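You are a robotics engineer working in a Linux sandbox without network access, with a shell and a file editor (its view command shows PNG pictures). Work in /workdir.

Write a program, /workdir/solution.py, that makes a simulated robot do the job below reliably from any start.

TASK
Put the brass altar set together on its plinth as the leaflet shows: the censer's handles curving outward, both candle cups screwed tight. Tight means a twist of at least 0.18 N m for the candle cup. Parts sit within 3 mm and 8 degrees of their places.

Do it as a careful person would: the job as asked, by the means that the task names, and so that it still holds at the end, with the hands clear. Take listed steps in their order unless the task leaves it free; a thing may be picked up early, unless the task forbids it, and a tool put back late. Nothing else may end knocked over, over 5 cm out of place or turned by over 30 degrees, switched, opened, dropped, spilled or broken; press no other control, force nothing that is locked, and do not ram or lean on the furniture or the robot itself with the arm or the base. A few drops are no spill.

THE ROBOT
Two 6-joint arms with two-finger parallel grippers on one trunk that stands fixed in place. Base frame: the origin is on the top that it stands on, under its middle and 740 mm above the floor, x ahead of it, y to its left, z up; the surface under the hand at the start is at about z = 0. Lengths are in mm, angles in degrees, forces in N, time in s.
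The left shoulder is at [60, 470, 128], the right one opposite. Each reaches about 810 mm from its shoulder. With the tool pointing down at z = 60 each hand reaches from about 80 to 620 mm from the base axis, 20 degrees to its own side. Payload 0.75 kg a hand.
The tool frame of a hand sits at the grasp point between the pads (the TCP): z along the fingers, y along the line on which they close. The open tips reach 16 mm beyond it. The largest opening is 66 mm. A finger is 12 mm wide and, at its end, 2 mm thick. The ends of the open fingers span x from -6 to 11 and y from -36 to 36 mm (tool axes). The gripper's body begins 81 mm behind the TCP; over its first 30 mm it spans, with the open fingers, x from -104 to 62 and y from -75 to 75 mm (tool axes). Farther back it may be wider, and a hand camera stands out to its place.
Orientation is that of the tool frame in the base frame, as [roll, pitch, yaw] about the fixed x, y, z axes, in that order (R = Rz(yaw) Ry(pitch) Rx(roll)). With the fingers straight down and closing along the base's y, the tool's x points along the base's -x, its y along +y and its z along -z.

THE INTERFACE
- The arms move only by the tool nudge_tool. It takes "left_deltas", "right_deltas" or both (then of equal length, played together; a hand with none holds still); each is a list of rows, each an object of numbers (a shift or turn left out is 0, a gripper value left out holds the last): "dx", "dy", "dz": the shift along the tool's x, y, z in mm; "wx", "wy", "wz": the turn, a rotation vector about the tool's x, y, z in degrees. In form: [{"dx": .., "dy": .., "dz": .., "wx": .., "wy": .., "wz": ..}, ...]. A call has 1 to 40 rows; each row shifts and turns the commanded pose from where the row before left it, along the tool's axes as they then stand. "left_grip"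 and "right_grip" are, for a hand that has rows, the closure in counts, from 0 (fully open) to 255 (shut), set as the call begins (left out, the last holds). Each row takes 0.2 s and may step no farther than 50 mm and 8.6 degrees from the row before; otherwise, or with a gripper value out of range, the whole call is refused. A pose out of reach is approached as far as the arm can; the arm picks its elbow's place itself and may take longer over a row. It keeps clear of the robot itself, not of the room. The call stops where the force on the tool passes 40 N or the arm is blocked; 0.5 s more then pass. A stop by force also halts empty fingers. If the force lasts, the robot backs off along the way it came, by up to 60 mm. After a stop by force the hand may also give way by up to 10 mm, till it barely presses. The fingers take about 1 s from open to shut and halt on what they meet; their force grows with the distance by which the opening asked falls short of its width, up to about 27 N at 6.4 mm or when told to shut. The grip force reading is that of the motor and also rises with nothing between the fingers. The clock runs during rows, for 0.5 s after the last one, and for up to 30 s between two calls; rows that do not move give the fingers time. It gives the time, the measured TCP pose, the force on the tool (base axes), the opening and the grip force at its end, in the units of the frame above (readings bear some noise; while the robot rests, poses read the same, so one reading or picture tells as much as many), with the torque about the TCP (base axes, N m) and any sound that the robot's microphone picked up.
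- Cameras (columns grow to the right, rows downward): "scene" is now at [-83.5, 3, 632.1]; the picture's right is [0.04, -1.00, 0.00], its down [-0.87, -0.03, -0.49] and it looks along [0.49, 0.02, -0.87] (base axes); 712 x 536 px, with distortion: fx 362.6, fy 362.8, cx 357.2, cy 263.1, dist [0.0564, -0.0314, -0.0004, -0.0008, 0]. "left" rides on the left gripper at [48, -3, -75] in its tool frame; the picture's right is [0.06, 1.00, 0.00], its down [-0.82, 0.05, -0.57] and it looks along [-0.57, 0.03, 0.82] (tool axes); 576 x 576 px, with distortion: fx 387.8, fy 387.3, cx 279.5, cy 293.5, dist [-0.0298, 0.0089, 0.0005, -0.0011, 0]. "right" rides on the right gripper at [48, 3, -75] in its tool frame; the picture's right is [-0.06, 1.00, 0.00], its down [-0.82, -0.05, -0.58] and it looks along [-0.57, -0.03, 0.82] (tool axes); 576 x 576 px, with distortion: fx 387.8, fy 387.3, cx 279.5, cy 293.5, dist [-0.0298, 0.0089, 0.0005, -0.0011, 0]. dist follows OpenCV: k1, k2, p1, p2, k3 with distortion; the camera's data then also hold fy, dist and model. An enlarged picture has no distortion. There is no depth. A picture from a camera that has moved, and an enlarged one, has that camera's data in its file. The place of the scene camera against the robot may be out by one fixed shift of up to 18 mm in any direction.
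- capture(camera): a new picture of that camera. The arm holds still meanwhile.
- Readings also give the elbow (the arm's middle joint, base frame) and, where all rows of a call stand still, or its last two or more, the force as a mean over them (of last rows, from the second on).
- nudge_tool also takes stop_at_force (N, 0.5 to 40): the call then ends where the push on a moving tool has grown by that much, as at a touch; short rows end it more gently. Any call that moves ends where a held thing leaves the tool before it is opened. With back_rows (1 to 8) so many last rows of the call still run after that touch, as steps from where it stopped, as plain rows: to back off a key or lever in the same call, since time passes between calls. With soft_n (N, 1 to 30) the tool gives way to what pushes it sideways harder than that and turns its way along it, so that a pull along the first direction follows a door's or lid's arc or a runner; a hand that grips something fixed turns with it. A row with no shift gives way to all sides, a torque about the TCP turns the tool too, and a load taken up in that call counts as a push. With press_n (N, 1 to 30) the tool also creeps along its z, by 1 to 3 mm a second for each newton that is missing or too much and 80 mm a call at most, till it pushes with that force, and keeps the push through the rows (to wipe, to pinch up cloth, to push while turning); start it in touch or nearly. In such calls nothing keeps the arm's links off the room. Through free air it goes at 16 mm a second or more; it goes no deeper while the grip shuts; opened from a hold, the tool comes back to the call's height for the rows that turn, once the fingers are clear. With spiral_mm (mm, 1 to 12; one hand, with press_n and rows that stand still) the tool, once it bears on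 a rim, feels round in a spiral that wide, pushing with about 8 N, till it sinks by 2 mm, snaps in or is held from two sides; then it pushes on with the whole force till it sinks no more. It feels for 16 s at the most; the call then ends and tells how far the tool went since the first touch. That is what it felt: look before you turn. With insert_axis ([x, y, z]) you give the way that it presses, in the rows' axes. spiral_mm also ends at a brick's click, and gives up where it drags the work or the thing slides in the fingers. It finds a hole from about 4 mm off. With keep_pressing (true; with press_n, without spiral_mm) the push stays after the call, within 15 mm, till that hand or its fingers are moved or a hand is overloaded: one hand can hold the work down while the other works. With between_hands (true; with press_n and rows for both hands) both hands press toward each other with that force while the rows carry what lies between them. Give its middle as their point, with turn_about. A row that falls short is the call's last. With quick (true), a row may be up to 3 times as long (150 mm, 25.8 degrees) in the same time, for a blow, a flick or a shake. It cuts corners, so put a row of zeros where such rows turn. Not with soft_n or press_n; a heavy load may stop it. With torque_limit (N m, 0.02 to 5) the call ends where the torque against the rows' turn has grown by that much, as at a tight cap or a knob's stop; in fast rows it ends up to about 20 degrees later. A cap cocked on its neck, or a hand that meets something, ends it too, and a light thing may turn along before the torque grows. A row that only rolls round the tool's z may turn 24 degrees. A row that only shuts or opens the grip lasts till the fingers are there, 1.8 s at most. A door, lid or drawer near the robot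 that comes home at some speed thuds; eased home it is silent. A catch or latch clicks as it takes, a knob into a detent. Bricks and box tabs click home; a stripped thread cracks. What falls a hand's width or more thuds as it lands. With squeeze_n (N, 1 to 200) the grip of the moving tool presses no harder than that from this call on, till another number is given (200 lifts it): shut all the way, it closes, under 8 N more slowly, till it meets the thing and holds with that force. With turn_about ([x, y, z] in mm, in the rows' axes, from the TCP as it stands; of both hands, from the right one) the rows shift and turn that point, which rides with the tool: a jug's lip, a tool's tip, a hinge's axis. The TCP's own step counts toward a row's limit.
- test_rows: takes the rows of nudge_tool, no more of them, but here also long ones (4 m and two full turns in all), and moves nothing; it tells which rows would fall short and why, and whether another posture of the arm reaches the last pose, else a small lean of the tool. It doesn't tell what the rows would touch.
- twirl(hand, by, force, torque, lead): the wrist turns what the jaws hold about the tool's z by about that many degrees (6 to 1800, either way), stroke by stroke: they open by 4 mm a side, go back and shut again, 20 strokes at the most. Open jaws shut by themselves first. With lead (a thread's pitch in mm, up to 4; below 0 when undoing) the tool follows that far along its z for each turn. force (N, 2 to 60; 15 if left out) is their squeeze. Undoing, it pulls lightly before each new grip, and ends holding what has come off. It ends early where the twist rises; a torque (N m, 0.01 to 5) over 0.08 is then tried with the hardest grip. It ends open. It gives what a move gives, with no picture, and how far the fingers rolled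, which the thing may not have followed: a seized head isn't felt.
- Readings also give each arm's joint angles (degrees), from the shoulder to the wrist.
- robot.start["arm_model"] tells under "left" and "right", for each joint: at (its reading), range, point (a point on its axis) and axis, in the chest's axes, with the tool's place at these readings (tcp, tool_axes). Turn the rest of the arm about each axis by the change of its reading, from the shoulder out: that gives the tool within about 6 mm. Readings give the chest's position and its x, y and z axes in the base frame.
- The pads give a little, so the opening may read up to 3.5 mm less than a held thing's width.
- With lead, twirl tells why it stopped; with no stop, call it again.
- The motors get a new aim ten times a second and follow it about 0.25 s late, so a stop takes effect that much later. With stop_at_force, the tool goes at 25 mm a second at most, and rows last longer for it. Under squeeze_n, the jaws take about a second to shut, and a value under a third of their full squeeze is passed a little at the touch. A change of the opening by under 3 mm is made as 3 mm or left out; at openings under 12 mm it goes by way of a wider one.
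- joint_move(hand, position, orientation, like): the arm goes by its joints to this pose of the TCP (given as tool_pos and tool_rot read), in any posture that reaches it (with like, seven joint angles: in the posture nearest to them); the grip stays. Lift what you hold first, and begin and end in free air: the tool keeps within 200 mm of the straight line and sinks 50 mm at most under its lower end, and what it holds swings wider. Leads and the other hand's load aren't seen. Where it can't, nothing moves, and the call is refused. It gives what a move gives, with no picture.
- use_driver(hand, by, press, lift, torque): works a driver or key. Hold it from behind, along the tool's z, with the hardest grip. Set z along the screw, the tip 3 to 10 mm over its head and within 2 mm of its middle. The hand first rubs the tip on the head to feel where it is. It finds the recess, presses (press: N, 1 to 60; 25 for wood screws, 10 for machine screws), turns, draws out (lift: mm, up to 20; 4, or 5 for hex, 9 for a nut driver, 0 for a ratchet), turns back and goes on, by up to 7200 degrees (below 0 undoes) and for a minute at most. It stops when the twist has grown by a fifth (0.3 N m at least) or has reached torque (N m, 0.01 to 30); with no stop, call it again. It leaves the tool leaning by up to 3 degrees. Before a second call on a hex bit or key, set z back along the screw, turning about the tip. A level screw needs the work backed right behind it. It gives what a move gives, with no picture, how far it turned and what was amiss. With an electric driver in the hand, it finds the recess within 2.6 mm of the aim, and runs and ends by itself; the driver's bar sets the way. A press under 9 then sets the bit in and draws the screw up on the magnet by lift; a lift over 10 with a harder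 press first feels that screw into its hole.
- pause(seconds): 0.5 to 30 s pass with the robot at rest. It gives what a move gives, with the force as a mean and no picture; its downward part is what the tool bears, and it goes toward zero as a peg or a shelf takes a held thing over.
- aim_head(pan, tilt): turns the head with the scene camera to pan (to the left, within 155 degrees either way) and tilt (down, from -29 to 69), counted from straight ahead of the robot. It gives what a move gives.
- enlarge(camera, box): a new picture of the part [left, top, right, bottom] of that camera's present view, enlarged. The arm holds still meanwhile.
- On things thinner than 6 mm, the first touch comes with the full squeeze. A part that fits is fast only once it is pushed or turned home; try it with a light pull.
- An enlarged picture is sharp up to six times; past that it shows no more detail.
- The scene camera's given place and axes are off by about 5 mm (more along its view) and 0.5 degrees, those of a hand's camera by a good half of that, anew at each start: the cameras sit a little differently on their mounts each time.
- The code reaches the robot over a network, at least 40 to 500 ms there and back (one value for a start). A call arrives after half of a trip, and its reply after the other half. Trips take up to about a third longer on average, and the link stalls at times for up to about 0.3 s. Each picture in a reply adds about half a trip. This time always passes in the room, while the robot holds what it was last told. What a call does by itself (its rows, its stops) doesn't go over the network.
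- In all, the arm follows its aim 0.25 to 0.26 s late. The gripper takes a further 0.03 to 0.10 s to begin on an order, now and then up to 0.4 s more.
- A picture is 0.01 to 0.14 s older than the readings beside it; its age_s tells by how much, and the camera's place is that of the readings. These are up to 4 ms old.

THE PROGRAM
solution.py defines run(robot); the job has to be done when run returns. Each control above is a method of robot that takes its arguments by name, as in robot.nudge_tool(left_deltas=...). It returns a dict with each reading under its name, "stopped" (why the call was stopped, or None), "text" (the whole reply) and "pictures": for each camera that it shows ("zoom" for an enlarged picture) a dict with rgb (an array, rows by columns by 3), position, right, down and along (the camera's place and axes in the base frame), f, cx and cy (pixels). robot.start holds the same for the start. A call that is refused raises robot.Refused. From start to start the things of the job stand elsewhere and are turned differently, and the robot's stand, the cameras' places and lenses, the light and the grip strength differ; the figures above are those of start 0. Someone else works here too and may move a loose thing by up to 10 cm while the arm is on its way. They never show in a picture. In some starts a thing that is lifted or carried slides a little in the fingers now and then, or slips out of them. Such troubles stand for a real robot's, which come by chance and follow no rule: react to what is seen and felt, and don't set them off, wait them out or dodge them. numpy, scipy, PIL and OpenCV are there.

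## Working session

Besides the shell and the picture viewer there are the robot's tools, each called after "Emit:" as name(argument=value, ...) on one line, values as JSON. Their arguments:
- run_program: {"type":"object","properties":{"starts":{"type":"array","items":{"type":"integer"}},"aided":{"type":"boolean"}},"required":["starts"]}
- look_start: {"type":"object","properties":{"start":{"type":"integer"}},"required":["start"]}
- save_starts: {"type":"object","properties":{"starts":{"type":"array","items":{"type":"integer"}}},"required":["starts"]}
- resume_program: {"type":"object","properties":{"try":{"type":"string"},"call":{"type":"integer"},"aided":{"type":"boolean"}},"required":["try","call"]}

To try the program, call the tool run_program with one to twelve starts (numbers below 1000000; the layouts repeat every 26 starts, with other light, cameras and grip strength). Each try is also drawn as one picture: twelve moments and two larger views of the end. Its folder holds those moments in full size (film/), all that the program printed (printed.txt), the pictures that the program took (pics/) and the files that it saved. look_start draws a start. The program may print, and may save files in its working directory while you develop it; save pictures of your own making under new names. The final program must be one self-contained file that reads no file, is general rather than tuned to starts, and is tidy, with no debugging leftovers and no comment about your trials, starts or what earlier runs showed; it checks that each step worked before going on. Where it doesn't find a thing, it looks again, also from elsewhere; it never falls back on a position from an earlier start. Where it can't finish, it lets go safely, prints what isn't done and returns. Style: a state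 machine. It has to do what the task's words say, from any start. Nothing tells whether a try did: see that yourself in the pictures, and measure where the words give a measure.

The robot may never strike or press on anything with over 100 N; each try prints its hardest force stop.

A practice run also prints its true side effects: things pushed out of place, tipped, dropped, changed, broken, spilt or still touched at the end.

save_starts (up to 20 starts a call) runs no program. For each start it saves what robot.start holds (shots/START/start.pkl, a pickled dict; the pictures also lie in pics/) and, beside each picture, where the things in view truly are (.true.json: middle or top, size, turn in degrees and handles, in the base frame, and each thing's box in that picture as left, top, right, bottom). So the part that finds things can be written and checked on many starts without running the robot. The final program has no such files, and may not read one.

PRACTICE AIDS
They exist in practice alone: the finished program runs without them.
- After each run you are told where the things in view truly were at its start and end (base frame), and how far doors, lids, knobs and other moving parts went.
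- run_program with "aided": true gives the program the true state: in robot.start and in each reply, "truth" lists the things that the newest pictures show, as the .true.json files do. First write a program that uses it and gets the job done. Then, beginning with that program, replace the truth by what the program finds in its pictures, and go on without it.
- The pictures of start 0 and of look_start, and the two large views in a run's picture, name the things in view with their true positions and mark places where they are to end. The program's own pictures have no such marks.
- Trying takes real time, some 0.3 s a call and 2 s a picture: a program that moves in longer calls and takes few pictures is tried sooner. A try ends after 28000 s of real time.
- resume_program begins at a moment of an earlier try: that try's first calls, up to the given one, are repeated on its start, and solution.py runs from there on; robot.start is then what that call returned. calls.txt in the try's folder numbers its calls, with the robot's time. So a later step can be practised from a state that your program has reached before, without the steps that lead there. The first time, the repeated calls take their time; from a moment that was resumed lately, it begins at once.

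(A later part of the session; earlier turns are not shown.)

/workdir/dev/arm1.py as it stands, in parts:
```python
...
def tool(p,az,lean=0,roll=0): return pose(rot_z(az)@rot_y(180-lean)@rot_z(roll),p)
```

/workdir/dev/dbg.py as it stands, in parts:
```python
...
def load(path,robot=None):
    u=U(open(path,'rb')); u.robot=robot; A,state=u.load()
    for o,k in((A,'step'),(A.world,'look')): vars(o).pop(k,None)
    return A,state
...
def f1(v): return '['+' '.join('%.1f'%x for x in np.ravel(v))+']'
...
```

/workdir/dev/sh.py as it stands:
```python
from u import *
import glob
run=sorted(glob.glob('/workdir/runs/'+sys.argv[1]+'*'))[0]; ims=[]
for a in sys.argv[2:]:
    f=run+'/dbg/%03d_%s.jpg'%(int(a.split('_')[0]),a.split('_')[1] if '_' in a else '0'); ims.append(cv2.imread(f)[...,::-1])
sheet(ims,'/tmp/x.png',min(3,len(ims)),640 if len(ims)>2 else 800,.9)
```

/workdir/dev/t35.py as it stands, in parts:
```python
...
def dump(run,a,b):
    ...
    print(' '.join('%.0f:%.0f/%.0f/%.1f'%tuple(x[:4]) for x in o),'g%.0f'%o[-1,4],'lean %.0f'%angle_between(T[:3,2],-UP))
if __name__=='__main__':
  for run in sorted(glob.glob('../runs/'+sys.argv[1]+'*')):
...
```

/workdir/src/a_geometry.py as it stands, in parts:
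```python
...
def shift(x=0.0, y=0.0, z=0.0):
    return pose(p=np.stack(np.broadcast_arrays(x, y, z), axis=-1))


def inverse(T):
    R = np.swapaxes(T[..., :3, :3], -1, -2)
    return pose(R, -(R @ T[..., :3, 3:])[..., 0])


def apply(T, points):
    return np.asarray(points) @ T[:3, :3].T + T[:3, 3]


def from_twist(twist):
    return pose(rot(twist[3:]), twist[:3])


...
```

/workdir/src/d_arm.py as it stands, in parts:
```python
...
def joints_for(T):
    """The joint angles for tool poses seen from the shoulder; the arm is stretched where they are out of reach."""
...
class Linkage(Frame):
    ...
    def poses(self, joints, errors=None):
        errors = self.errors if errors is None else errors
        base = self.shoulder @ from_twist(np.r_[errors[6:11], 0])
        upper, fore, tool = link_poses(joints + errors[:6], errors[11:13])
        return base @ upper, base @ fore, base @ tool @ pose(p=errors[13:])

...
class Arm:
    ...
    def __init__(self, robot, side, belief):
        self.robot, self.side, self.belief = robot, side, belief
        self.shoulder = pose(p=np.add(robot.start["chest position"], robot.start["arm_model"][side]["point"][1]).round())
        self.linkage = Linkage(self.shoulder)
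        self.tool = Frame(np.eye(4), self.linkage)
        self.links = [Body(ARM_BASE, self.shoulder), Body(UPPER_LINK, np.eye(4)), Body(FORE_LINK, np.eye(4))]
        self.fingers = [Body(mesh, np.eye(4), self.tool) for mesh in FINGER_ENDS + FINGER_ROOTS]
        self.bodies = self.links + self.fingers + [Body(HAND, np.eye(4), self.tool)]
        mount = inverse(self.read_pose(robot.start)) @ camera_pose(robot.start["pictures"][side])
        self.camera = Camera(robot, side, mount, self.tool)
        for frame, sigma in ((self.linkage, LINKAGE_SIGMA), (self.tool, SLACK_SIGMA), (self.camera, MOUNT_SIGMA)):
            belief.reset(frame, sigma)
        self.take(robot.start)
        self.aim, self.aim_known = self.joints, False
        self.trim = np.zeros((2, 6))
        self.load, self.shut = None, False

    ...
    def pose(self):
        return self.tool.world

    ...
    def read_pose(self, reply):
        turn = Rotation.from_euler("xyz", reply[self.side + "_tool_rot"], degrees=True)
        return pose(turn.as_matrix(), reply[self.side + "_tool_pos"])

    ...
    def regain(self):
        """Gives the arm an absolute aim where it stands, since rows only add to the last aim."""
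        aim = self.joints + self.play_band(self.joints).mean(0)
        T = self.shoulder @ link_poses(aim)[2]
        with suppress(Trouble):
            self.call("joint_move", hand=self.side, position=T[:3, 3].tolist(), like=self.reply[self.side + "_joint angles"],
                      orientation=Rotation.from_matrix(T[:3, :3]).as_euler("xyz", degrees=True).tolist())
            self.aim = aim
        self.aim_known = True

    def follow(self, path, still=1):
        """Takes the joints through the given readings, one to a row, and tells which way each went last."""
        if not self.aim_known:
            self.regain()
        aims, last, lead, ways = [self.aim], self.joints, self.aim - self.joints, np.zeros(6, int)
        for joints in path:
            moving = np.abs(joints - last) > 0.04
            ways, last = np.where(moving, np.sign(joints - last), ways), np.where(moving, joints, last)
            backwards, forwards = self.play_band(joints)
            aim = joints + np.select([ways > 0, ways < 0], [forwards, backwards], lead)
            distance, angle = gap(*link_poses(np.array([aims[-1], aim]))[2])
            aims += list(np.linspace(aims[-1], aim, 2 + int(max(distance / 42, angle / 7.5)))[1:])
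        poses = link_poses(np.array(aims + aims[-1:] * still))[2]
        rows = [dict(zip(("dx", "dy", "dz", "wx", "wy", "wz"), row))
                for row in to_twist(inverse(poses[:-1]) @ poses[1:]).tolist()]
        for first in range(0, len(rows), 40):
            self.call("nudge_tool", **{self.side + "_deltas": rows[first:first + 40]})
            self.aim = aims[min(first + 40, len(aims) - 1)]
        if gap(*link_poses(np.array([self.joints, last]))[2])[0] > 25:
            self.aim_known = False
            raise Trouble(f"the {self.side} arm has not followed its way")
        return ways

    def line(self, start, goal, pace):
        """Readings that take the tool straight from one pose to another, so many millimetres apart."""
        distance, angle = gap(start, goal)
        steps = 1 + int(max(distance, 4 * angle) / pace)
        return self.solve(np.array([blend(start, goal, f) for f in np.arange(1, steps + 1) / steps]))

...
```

```bash
cd /workdir/dev; sed -n '/reach_for_cup/,/Trouble/p' ../runs/019_start28/trace.txt | head -64 | grep -v "^\[.*screw" | cut -c1-130 | awk '/look/{printf "%s %s %s %s|",$2,$3,$4,$6; next} /shut/{printf "shut %s %s|",$2,$6;next} /offset/{printf "%s|",$0;next} {print}' | sed 's/  */ /g'; python - <<'E'
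import pickle,numpy as np
L=pickle.load(open('/workdir/runs/019_start28/log.pkl','rb'))
for i in range(818,858):
    n,k,r=L[i]
    if 'right_deltas' in k: print(i,len(k['right_deltas']),r['right_tool_pos'],r['right_tool_rot'],r['right_force'],r['right_torque'],r['right_opening'],r['right_grasp_force'])
E
cat /tmp/fallen.txt
```

```text
[568 821s 821r] reach_for_cup 
98 s3.2 cup:100/90/98 foot:60/83/-| offset [-0.5 -0.2 1.3 0.2 -0.1 0.0]| stroke right lean 20 480 340
99 s6.4 cup:92/93/88 foot:100/73/-| offset [-0.5 -0.1 1.2 0.1 -0.0 0.0]|shut 26.1 27.2| twist 11 7 6 6 12 8 6 8 4 4 4 6 -2 -4 -7 -2 3 -5
100 s5.3 cup:100/92/98 foot:84/93/-| offset [-0.5 -0.2 0.8 0.1 -0.0 0.0]|shut 26.1 27.3| twist 7 13 8 9 7 5 4 5 8 2 0 1 -3 -2 0 -2 5 -4
101 s3.7 cup:100/76/100 foot:88/88/-| offset [-0.4 -0.1 0.4 0.2 -0.0 0.0]|shut 26.1 27.2| twist 9 4 15 6 10 1 9 10 7 4 6 5 2 3 -1 -2 -4 -3 0
102 s3.0 cup:92/85/97 foot:88/96/-| offset [-0.5 -0.0 0.1 0.1 -0.0 0.0]|shut 25.8 27.0| twist 0 -2 5 1 7 -3 4 6 1 -3 -2 -2 0 -3 -3 -2 -7 0
103 s3.3 cup:96/92/97 foot:86/96/-| offset [-0.7 -0.2 -0.4 0.1 -0.1 0.0]|shut 25.8 27.3| twist 5 5 2 2 2 0 2 6 1 -4 -1 0 8 9 -6 -2 -3 -5
104 s20.2 cup:100/90/98 stand:100/100/-| offset [-0.4 0.3 0.8 -0.6 0.5 -0.0]|shut 25.8 26.5| twist 8 7 9 8 9 7 7 4 6 9 5 9 -5 -1 2 1 0 2 1 -3 3
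105 s17.9 cup:41/75/98 bowl:100/80/-| offset [-0.7 0.3 0.4 0.2 0.5 -0.0]|shut 25.8 27.2| twist 18 13 9 10 9 11 13 4 12 3 11 5 2 7 4 0 8 7 13 9 8 5 6 0 9
106 s11.8 cup:100/90/95 bowl:100/84/-| offset [-1.5 0.8 0.3 0.2 0.7 -0.0]|shut 25.2 27.0| twist 9 13 9 6 6 8 13 2 10 8 4 4 4 3 6 1 -2 -4 -6
107 s7.0 cup:96/100/96 bowl:100/84/-| offset [-2.0 0.7 -0.0 0.2 0.9 -0.0]|shut 25.5 27.0| twist 11 13 12 15 14 3 9 8 5 -1 -2 -3 0 -5 3 -7 0 -5 7 -5 0
108 s6.3 cup:96/100/98 bowl:100/85/-| offset [-2.2 1.0 -0.3 0.2 1.2 -0.0]|shut 24.9 26.3| twist 2 6 0 -1 -2 1 -3 1 5 -2 6 7 3 -4 3 7 10 7
109 s2.5 plinth:85/95/- lid:83/100/96|110 s35.8 cup:42/0/96 foot:70/82/-| offset [-10.9 0.8 -7.7 0.7 4.2 -0.0]|shut 0.0 15.8|Trouble in 'screw': the fingers have not closed on the candle cup
[861 1192s 1598r] reach_for_cup 
Trouble in 'reach_for_cup': neither hand can turn the cup
[863 1194s 1601r] reach_for_cup 
Trouble in 'reach_for_cup': neither hand can turn the cup
818 3 [415.9, -48.0, 162.0] [177.4, 15.5, 168.5] [-6.7, -9.3, -0.3] [0.06, 0.07, 0.09] 25.5 27.0
819 3 [415.8, -47.6, 161.4] [178.3, 15.2, 159.8] [-13.4, -19.9, -1.6] [0.38, -0.16, 0.1] 25.5 27.3
820 3 [416.1, -47.4, 161.2] [179.2, 15.0, 151.3] [-14.2, -22.2, -2.0] [0.37, -0.04, 0.12] 25.5 27.3
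821 1 [416.4, -47.5, 161.3] [179.2, 15.1, 151.3] [-7.4, -10.2, -1.8] [0.06, 0.11, 0.06] 40.6 0.0
822 24 [420.1, -49.0, 172.2] [178.4, 24.6, -62.4] [-19.7, -16.8, -8.2] [0.17, -0.18, -0.1] 40.6 0.0
826 2 [419.8, -49.8, 173.6] [178.6, 24.5, -62.4] [12.9, 10.6, 0.4] [0.22, -0.11, -0.1] 40.6 0.0
827 2 [418.5, -49.5, 174.5] [179.0, 24.2, -62.0] [21.0, 19.0, 5.3] [-0.21, 0.12, 0.09] 40.6 0.0
828 2 [419.5, -50.8, 174.7] [178.8, 24.5, -62.1] [-10.8, -8.2, -2.0] [-0.26, 0.1, 0.03] 40.6 0.1
829 1 [420.1, -50.3, 172.8] [178.6, 24.4, -62.0] [-14.8, -12.8, 0.6] [0.19, -0.13, -0.06] 24.9 26.3
830 2 [419.7, -49.8, 173.0] [178.5, 24.2, -65.4] [20.9, 17.1, 5.9] [-0.25, 0.3, 0.16] 24.9 26.7
831 2 [419.6, -50.0, 172.9] [178.3, 24.3, -68.4] [22.1, 15.9, 6.7] [-0.24, 0.33, 0.2] 24.9 27.1
832 2 [419.8, -50.0, 172.7] [177.8, 24.2, -71.9] [20.2, 16.5, 5.9] [-0.12, 0.42, 0.16] 24.9 26.7
833 3 [419.3, -49.5, 172.2] [177.1, 23.8, -81.1] [18.7, 15.4, 5.0] [-0.24, 0.4, 0.15] 24.9 27.2
834 3 [419.1, -49.5, 171.7] [176.4, 23.4, -90.5] [17.9, 13.7, 4.7] [-0.15, 0.45, 0.14] 24.9 27.0
835 3 [418.7, -49.4, 171.2] [175.8, 22.8, -99.9] [15.8, 13.8, 4.6] [-0.18, 0.48, 0.17] 24.9 27.6
836 3 [418.0, -49.6, 170.5] [175.4, 22.2, -108.9] [10.8, 9.7, 1.4] [0.03, 0.3, 0.08] 24.9 27.4
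837 3 [417.8, -49.0, 169.7] [174.9, 21.4, -118.1] [14.4, 13.5, 4.3] [-0.15, 0.33, 0.1] 24.9 27.1
838 3 [417.4, -48.7, 168.7] [174.8, 20.6, -127.2] [14.1, 15.9, 4.2] [-0.15, 0.31, 0.11] 24.9 26.8
839 3 [416.8, -48.7, 167.8] [174.7, 19.9, -136.0] [13.8, 15.2, 4.1] [-0.16, 0.37, 0.04] 24.9 26.8
840 3 [416.0, -48.7, 166.7] [174.8, 19.0, -144.6] [-12.2, -14.7, 0.1] [-0.02, -0.16, 0.02] 24.9 26.7
841 3 [416.1, -48.2, 166.0] [174.9, 18.5, -153.6] [-10.0, -11.4, -0.1] [0.04, -0.19, 0.05] 24.9 26.9
842 3 [415.6, -47.9, 165.2] [175.2, 17.5, -162.4] [-11.7, -13.3, -0.1] [0.29, -0.26, 0.09] 24.9 27.6
843 3 [415.0, -47.9, 164.2] [175.6, 17.1, -171.3] [-11.2, -14.7, -0.8] [0.23, 0.04, 0.05] 24.9 26.5
844 3 [415.6, -48.1, 163.5] [176.3, 16.2, -179.5] [-11.4, -15.3, 0.2] [0.3, -0.3, 0.13] 24.9 26.9
845 3 [416.1, -49.1, 162.9] [177.1, 16.1, 171.8] [-11.6, -17.6, -0.3] [0.12, 0.02, 0.11] 24.9 26.8
846 3 [416.8, -49.3, 162.6] [177.8, 15.6, 163.0] [-8.3, -13.4, 0.1] [0.07, -0.02, 0.13] 24.9 26.6
847 3 [417.1, -49.1, 162.3] [178.6, 15.5, 154.2] [-13.2, -19.7, 0.4] [0.23, -0.05, 0.15] 24.9 26.8
848 1 [416.7, -49.0, 161.6] [178.9, 15.4, 154.3] [-14.1, -20.8, -7.2] [0.19, -0.18, 0.05] 41.2 0.6
849 23 [420.1, -49.5, 171.4] [178.7, 24.5, -62.2] [-19.4, -16.4, -6.9] [0.09, -0.23, -0.13] 40.9 0.0
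853 4 [423.2, -46.7, 164.5] [178.6, 24.5, -62.1] [-16.6, -16.1, -6.5] [-0.15, -0.01, 0.07] 40.9 0.1
854 2 [423.3, -46.5, 164.6] [178.6, 24.5, -62.1] [-15.9, -14.0, -4.2] [-0.14, 0.03, 0.01] 40.9 0.0
855 2 [424.4, -45.2, 165.3] [178.9, 24.6, -62.1] [-19.5, -17.0, -6.7] [0.12, -0.23, -0.13] 40.9 0.0
856 1 [426.0, -46.1, 166.1] [178.8, 24.4, -61.9] [-7.3, -7.9, -1.7] [0.12, -0.15, -0.1] 0.0 15.8
857 10 [433.5, -64.3, 210.5] [179.0, 24.0, -60.9] [-20.5, -16.5, -10.4] [0.08, -0.24, -0.12] 0.0 15.5
candlestick foot 0 tilt 90 3 0s tr30 sr60 | 3 0s tr40 sr50 | 3 0s tl40 sl50 | 4 0s tl20 sl70
candlestick foot 1 tilt 105 inf 0s  | 5 0s tl35 sl70 | 4 0s tl35 sl70 | inf 0s 
censer stand 0 tilt 180 inf 0s  | inf 0s  | inf 0s  | inf 0s 
censer stand 1 tilt 90 6 0s tl30 sl60 tl0 sl0 | inf 0s  | 4 0s tl50 sl40 | inf 0s 
censer stand 2 tilt 90 6 0s tl50 sl40 tl0 sl0 | 6 0s tl30 sl60 tl0 sl0 | 5 0s tl40 sl50 tl0 sl0 | inf 0s 
censer bowl 0 tilt 180 inf 0s  | inf 0s  | inf 0s  | inf 0s 
censer bowl 1 tilt 90 inf 0s  | inf 0s  | inf 0s  | inf 0s 
censer lid 0 tilt 151 inf 1s  | inf 0s  | inf 0s  | inf 0s 
censer lid 1 tilt 133 inf 0s  | inf 0s  | inf 0s  | inf 0s 
candlestick stem 0 tilt 94 3 0s tl34 sl60 | 3 0s tr44 sr50 | inf 1s  | 3 0s tr44 sr50
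drip dish 0 tilt 180 inf 2s  | inf 4s  | inf 2s  | inf 1s 
candle cup 0 tilt 180 6 2s tr10 or107 rl60 sl10 | 6 2s tr10 or107 rl60 sl10 | 6 1s tl10 ol107 rr42 sr30 | 6 1s tr10 or107 rl60 sl10
candle cup 1 tilt 90 5 1s tr10 or55 rl45 sl0 | 3 0s tl40 sl50 | 3 0s tl40 sl50 | 3 0s tr40 sr50
```

```bash
cd /workdir/dev && grep -E "^\[.*screw" ../runs/019_start28/trace.txt | tr '\n' ' '; cat > t38.py <<'E'
from dbg import *
run='/workdir/runs/019_start28'
L=pickle.load(open(run+'/log.pkl','rb'))
S=sorted(glob.glob(run+'/snap/*_screw.pkl')); A,_=load(S[4]); arm=A.arm; cup=A.part
a,b=[int(os.path.basename(s)[:4]) for s in S[4:6]]
G=inverse(A.stroke.grasp)@shift(z=-26)
for i in range(a,b):
    n,k,r=L[i]
    if 'right_deltas' not in k: continue
    j=joints_for(inverse(arm.shoulder)@arm.read_pose(r)); T=arm.linkage.poses(j)[2]@arm.tool.T@G
    d=T[:3,3]+26*T[:3,2]-apply(cup.world,(0,0,26))
    print(i,len(k['right_deltas']),f1(d),'tilt',f1(np.degrees(T[:2,2])),r['right_force'],r['right_torque'],r['right_opening'])
E
python t38.py; python sh.py 019_start28 103 103_1 103_2 104 104_1 104_2
```

```text
[575 838s 834r] screw  [602 871s 898r] screw  [626 901s 962r] screw  [652 932s 1024r] screw  [677 962s 1085r] screw  [704 995s 1154r] screw  [734 1032s 1240r] screw  [768 1073s 1334r] screw  [796 1107s 1410r] screw  [823 1140s 1492r] screw  [850 1173s 1575r] screw  680 2 [0.8 -1.9 0.5] tilt [-0.4 0.0] [22.2, 18.4, 6.0] [-0.14, 0.23, 0.14] 40.3
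681 2 [-0.9 -1.3 1.2] tilt [-0.1 -0.2] [14.1, 12.5, 2.9] [-0.19, 0.12, 0.11] 40.3
682 2 [-0.7 -0.7 -5.5] tilt [-0.1 -0.1] [-6.1, -4.9, -0.5] [0.07, -0.01, -0.01] 40.3
683 1 [-1.1 -1.1 -5.6] tilt [0.0 0.0] [-11.2, -10.3, 0.0] [0.13, -0.1, -0.07] 25.8
684 2 [-0.5 -0.8 -5.6] tilt [0.2 0.2] [23.9, 20.7, 4.4] [-0.07, 0.32, 0.16] 25.8
685 2 [-0.7 -0.8 -5.5] tilt [0.2 0.1] [23.9, 21.0, 2.9] [-0.05, 0.24, 0.14] 25.8
686 2 [-0.3 -0.8 -5.6] tilt [0.3 0.1] [22.2, 21.1, 2.8] [-0.06, 0.32, 0.14] 25.8
687 3 [-0.3 -0.8 -5.3] tilt [0.3 0.1] [21.9, 19.4, 1.9] [-0.04, 0.3, 0.13] 25.8
688 3 [-0.3 -0.8 -5.4] tilt [0.2 0.5] [21.0, 17.4, 2.4] [-0.08, 0.28, 0.12] 25.8
689 3 [-0.2 -0.4 -5.3] tilt [0.4 0.6] [18.3, 16.9, 2.3] [-0.07, 0.37, 0.13] 25.8
690 3 [-0.6 -0.6 -5.1] tilt [0.4 0.5] [10.3, 10.8, 0.3] [0.14, 0.08, 0.06] 25.8
691 3 [-0.8 -0.6 -5.3] tilt [0.4 0.3] [14.8, 15.4, -0.1] [-0.04, 0.24, 0.13] 25.8
692 3 [-0.9 -0.8 -5.3] tilt [0.4 0.2] [15.6, 17.7, 1.9] [-0.15, 0.36, 0.09] 25.8
693 3 [-0.9 -0.7 -5.0] tilt [0.5 0.3] [0.8, 0.9, -5.8] [0.14, 0.13, 0.03] 25.8
694 3 [-1.7 -2.3 -0.6] tilt [0.6 0.3] [4.0, 4.3, -6.9] [-0.04, 0.18, 0.02] 25.8
695 3 [-0.6 -1.1 -0.0] tilt [0.2 0.2] [-8.8, -12.4, -1.7] [0.16, 0.09, 0.07] 25.8
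696 3 [-0.5 -0.8 0.1] tilt [0.2 0.0] [-8.7, -12.5, -2.3] [0.04, -0.09, 0.08] 25.8
697 3 [-0.4 -0.7 0.0] tilt [0.3 -0.1] [-6.4, -9.7, -1.2] [0.04, -0.08, 0.1] 25.8
698 3 [-0.7 -0.1 -0.2] tilt [0.2 0.1] [-11.6, -16.8, -5.7] [0.4, -0.13, 0.08] 25.8
699 3 [-0.9 0.0 -0.4] tilt [0.6 -0.1] [-13.0, -18.2, -6.1] [0.39, -0.15, 0.12] 25.8
700 3 [-1.6 0.0 -0.6] tilt [0.4 -0.3] [-13.7, -20.1, -6.0] [0.42, -0.16, 0.13] 25.5
701 3 [-2.3 0.0 -1.0] tilt [0.2 -0.4] [-14.3, -21.2, -6.7] [0.41, -0.19, 0.11] 25.5
702 1 [-2.0 -0.3 -2.3] tilt [0.5 0.2] [-8.5, -11.8, -2.6] [0.07, 0.05, 0.03] 40.6
703 23 [0.2 -2.4 -1.1] tilt [0.3 0.0] [-19.2, -16.7, -7.0] [0.09, -0.25, -0.12] 40.6
```

View /tmp/x.png

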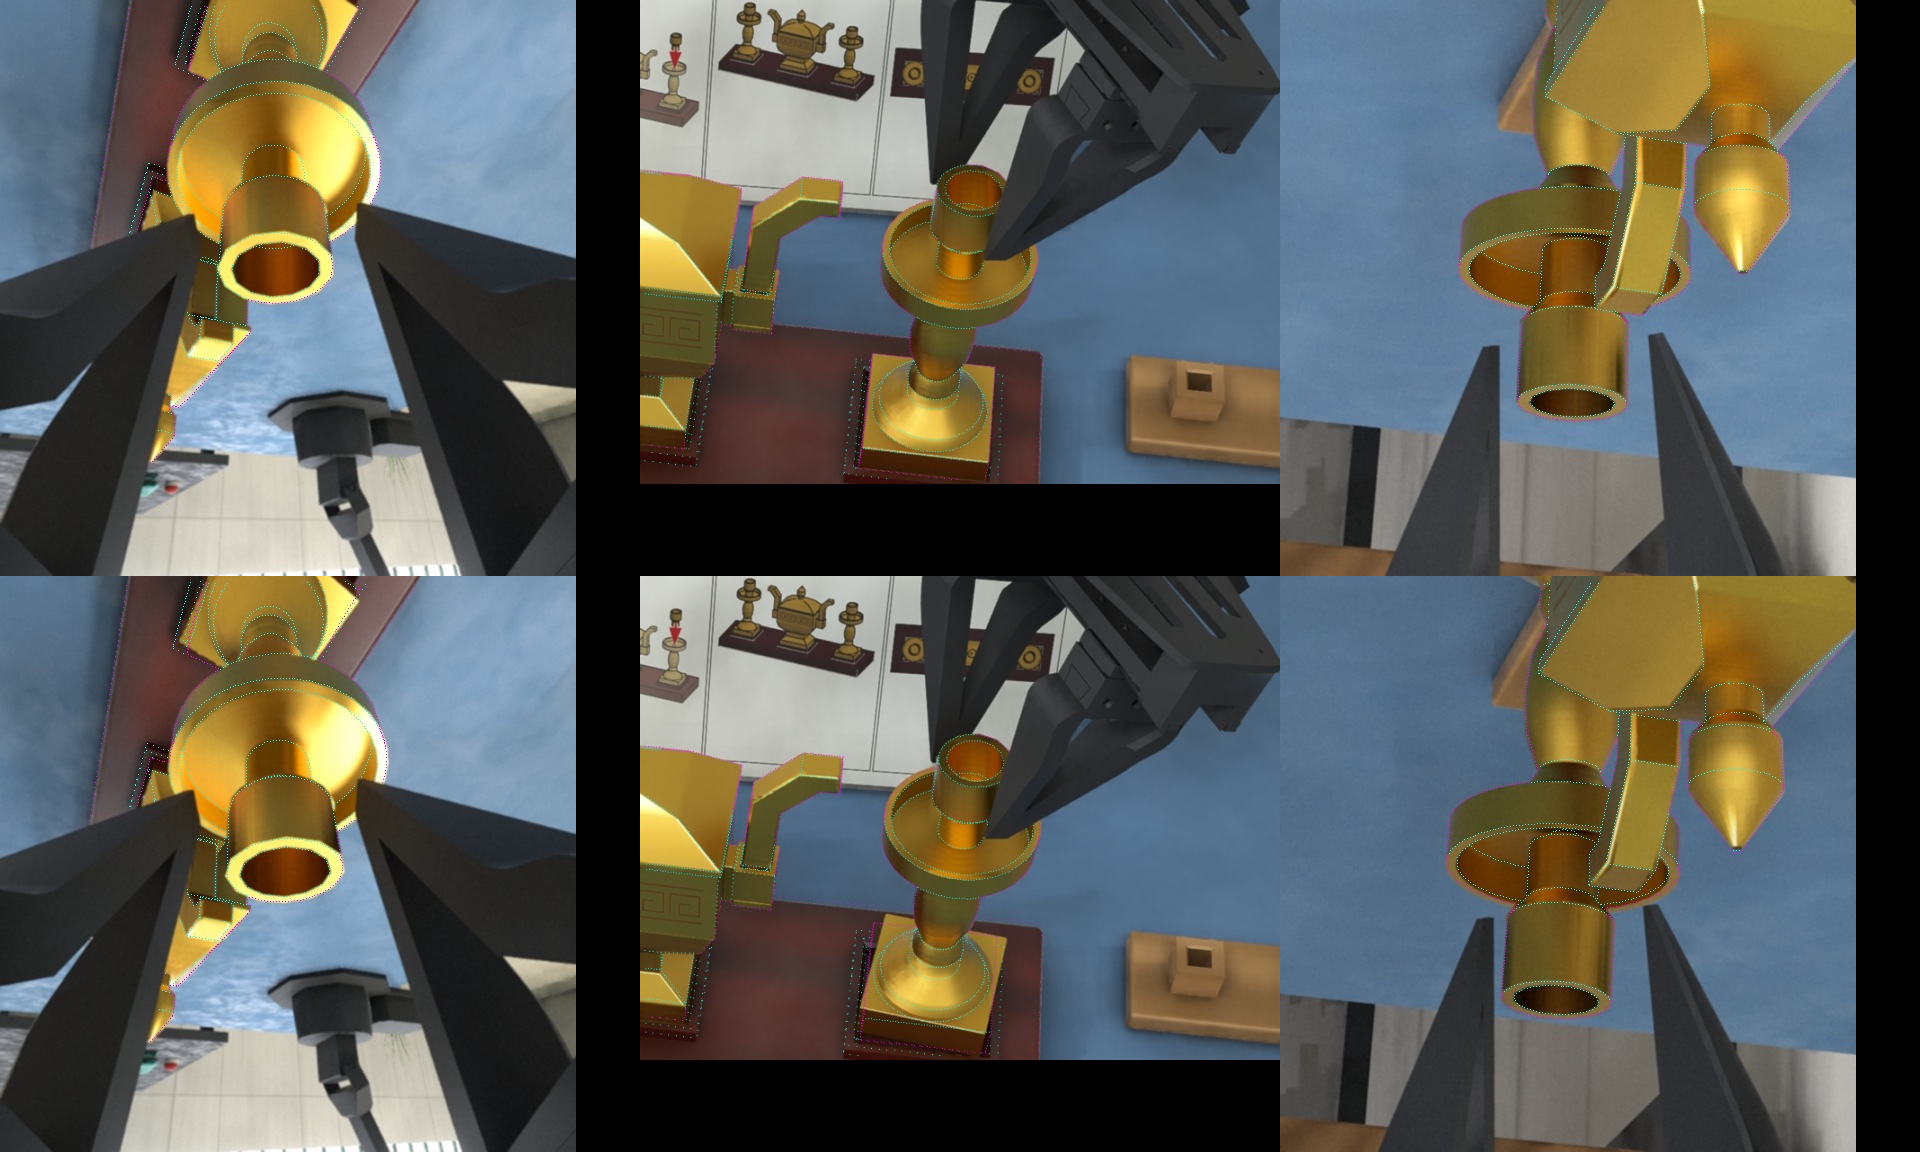

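```bash
cd /workdir/dev && cat > t39.py <<'E'
"""Aim minus reading at the end of free moves, by joint and direction."""
from u import *
from d_arm import *
import glob
def data(run):
    L=pickle.load(open(run+'/log.pkl','rb')); out=[]; aim={}; prev={}
    for n,(nm,k,r) in enumerate(L):
        for side,y in(('left',470),('right',-470)):
            if side+'_tool_pos' not in r: continue
            S=shift(60,y,128); T=inverse(S)@pose(Rotation.from_euler('xyz',r[side+'_tool_rot'],degrees=True).as_matrix(),r[side+'_tool_pos']); q=joints_for(T)
            if nm=='joint_move' and k['hand']==side: aim[side]=inverse(S)@pose(Rotation.from_euler('xyz',k['orientation'],degrees=True).as_matrix(),k['position'])
            elif nm=='nudge_tool' and side+'_deltas' in k and side in aim:
                P=[aim[side]]
                for x in k[side+'_deltas']: P.append(P[-1]@from_twist(np.array([x.get(c,0) for c in('dx','dy','dz','wx','wy','wz')])))
                aim[side]=P[-1]; A=joints_for(np.array(P))
                if r['stopped']: del aim[side]
                elif len(P)>2: out.append(np.r_[n,y>0,r[side+'_grasp_force']>8,len(P)-1,q,A[-1]-q,q-prev[side],A[-1]-A[max(-len(A),-5)]])
            prev[side]=q
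    return np.array(out)
if __name__=='__main__':
  D={run[-11:]:data(run) for run in sorted(glob.glob('../runs/01[89]*'))}; pickle.dump(D,open('leads.pkl','wb'))
  ims=[]
  for run,R in D.items():
    for left in(1,0):
      im=np.full((230,200*2,3),255,np.uint8); r=R[(R[:,1]==left)&(R[:,2]==0)]; q=r[:,4:10]
      w=(59.55*np.cos(np.radians(q[:,1]))+300*np.sin(np.radians(q[:,1]))+300*np.sin(np.radians(q[:,1]+q[:,2])))/400
      for j in(1,2):
        X=lambda w:int(200*(j-1)+w*130); Y=lambda v:int((50 if j==1 else 115)-v*(45 if j==1 else 70))
        for (a,b) in(((-.1,-2.1),(.55,-.85)) if j==1 else((-.6,0),(.3,0))): cv2.line(im,(X(0),Y(a)),(X(1.5),Y(a+1.5*b)),(0,0,0))
        for x,l,d,e in zip(w,r[:,10+j],r[:,16+j],r[:,22+j]):
            if abs(d)>.1 and d*e>0: cv2.circle(im,(X(x),Y(l)),2,(0,0,255) if d>0 else(255,0,0),-1)
      cv2.putText(im,run[-4:]+'RL'[left],(5,222),0,.5,(0,0,0)); ims.append(im)
  cv2.imwrite('/tmp/x.png',np.vstack([np.hstack(ims[i:i+4]) for i in range(0,20,4)]))
E
python t39.py
```

```text
(no output)
```

View /tmp/x.png

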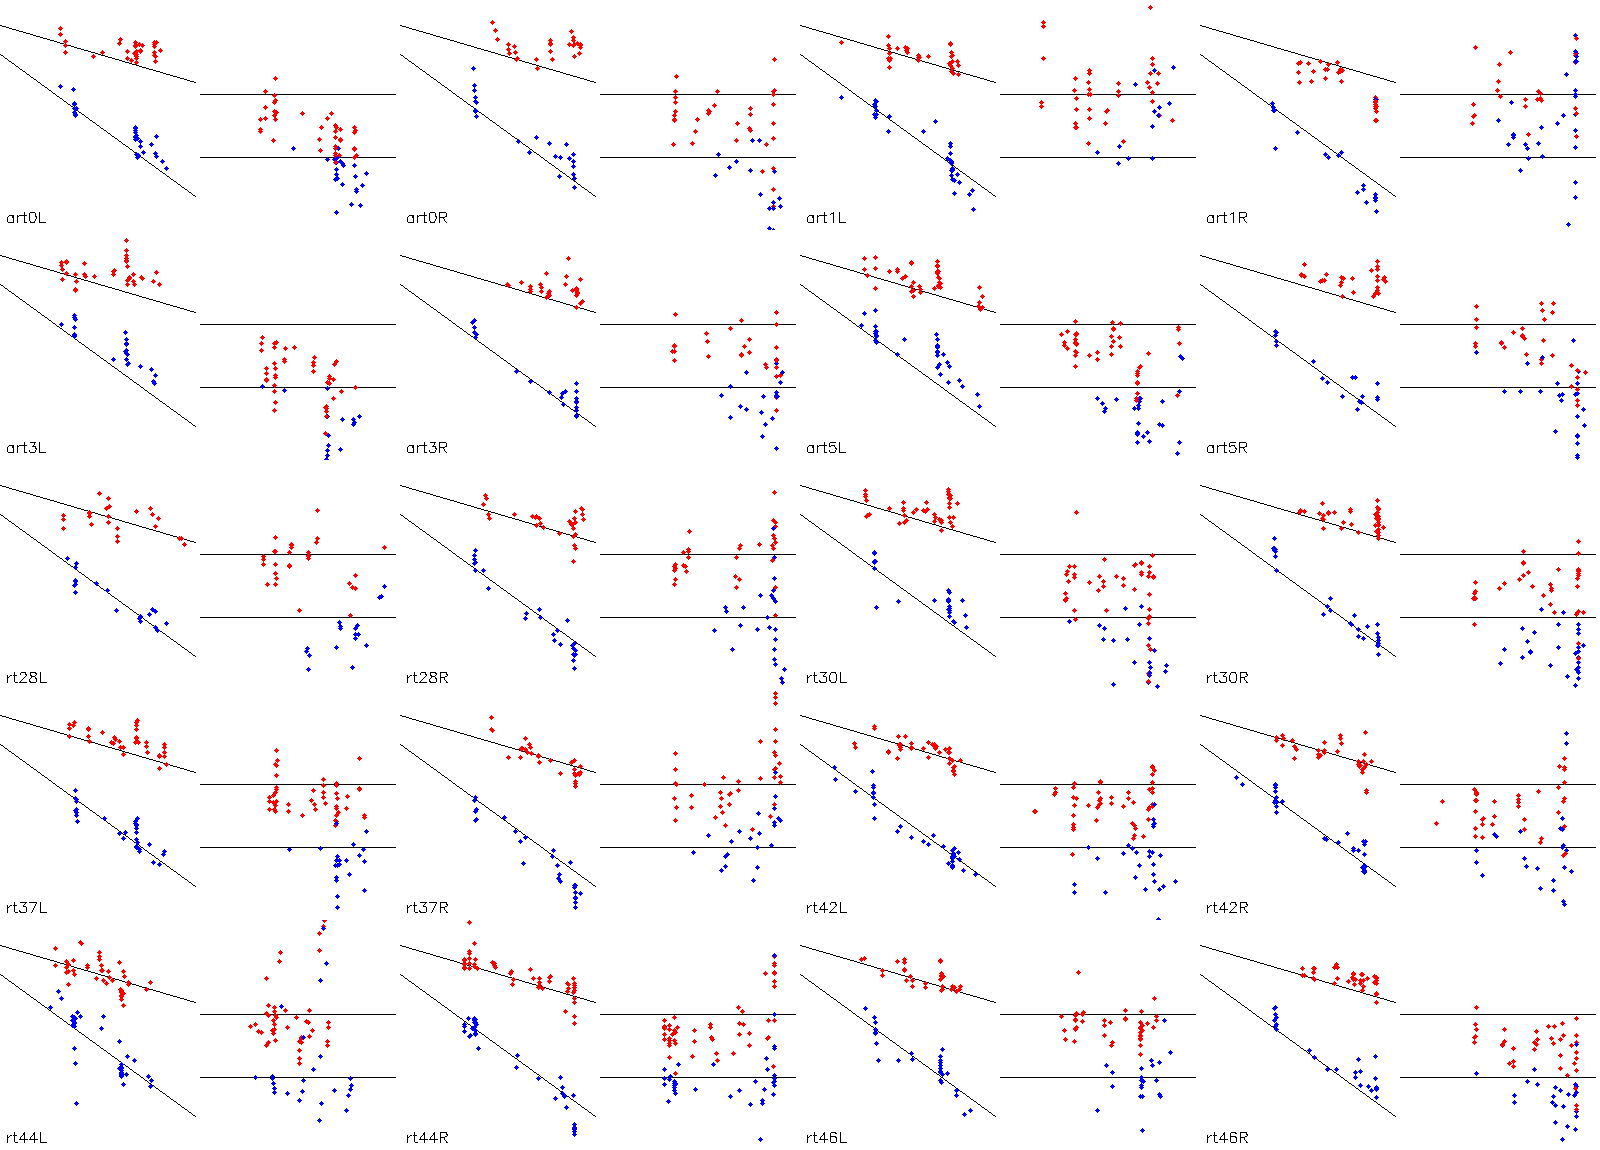

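```bash
cd /workdir/dev && cat > t40.py <<'E'
from u import *
D=pickle.load(open('leads.pkl','rb')); ims=[]
for run in ('019_start28','019_start37','018_start0'):
  R=[v for k,v in D.items() if run.endswith(k)][0]; r=R[(R[:,1]==0)]; im=np.full((390,1800,3),255,np.uint8); q=r[:,4:10]
  for row,(j,sc,mid) in enumerate(((1,30,-1.5),(2,35,0),(4,60,0))):
    y0=65+130*row; cv2.line(im,(0,y0),(1800,y0),(200,200,200))
    for i,x in enumerate(r):
        d=x[16+j]; c=(0,0,255) if d>.05 else(255,0,0) if d<-.05 else(150,150,150)
        cv2.circle(im,(int(i*1790/len(r)),int(y0-(x[10+j]-mid)*sc)),2,c,-1 if x[2] else 1)
  ims.append(im)
cv2.imwrite('/tmp/x.png',np.vstack(ims))
R=D['019_start28']; np.set_printoptions(suppress=True,linewidth=150,precision=2)
for x in R[(R[:,0]>=652)&(R[:,0]<=703)&((R[:,0]<660)|(R[:,0]>672))][:,[0,2,5,6,11,12,17,18]][::1]: print(x,end='')
E
python t40.py
```

```text
Traceback (most recent call last):
  File "/workdir/dev/t40.py", line 4, in <module>
    R=[v for k,v in D.items() if run.endswith(k)][0]; r=R[(R[:,1]==0)]; im=np.full((390,1800,3),255,np.uint8); q=r[:,4:10]
      ~~~~~~~~~~~~~~~~~~~~~~~~~~~~~~~~~~~~~~~~~~~^^^
IndexError: list index out of range
```

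View /tmp/x.png

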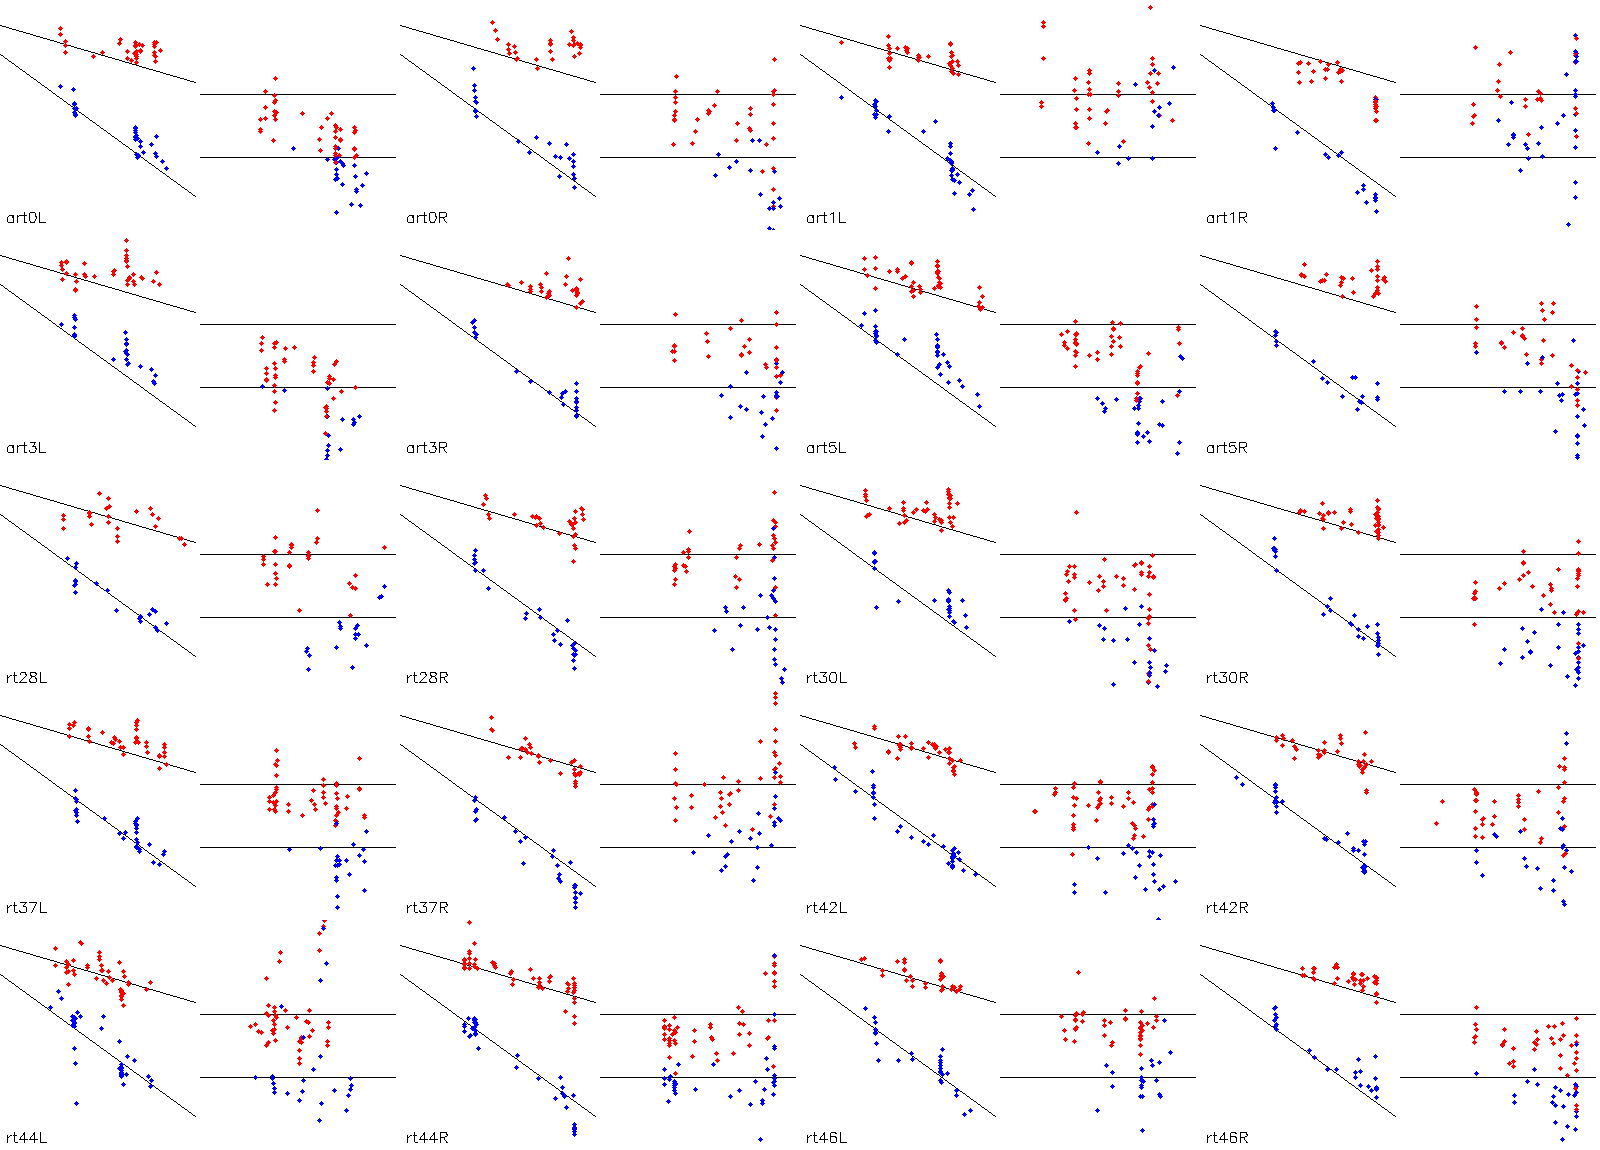

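```bash
cd /workdir/dev && sed -i "s/if run.endswith(k)/if k.endswith(run)/" t40.py && python t40.py
```

```text
[655.     0.    41.26  41.53  -3.38   0.82   0.08  -0.07][657.     1.    40.06  43.62  -3.47   1.26  -0.76   1.4 ][658.     1.    38.64  46.09  -3.13   0.76  -1.42   2.48][659.     1.    37.72  47.75  -3.23   0.94  -0.92   1.66][673.     1.    39.18  44.95  -0.61  -0.04   3.3   -5.92][674.     1.    42.43  39.12  -0.29  -0.72   3.25  -5.84][676.     0.    41.05  41.93  -0.42  -0.69  -1.4    2.8 ][680.     0.    40.83  42.17  -3.2    0.75  -0.21   0.23][681.     0.    40.7   42.33  -3.06   0.69  -0.13   0.16][682.     0.    40.69  43.62  -0.39  -0.57  -0.02   1.29][684.     1.    40.21  44.48  -3.71   0.45  -0.59   1.04][685.     1.    39.    46.65  -3.58   0.24  -1.2    2.16][686.     1.    38.16  48.18  -3.75   0.53  -0.85   1.53][687.     1.    35.25  53.23  -3.55   0.33  -2.91   5.05][688.     1.    33.04  56.98  -3.58   0.5   -2.21   3.75][689.     1.    31.38  59.75  -3.73   0.86  -1.66   2.77][690.     1.    29.77  62.41  -3.52   0.57  -1.6    2.66][691.     1.    28.57  64.46  -3.3    0.15  -1.2    2.06][692.     1.    27.92  65.53  -3.2   -0.01  -0.65   1.07][693.     1.    27.87  65.51  -3.26  -0.6   -0.05  -0.02][694.     1.    27.74  64.85  -3.15  -0.48  -0.13  -0.66][695.     1.    28.59  63.4   -0.37  -0.3    0.84  -1.44][696.     1.    29.72  61.48  -0.32  -0.38   1.14  -1.93][697.     1.    31.33  58.76  -0.31  -0.43   1.6   -2.71][698.     1.    33.59  54.94  -0.53  -0.14   2.26  -3.83][699.     1.    36.18  50.36  -0.63   0.05   2.6   -4.57][700.     1.    38.98  45.45  -0.43  -0.39   2.8   -4.92][701.     1.    42.21  39.67  -0.11  -1.08   3.23  -5.77][703.     0.    41.09  42.08  -0.49  -0.67  -1.97   3.72]
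```

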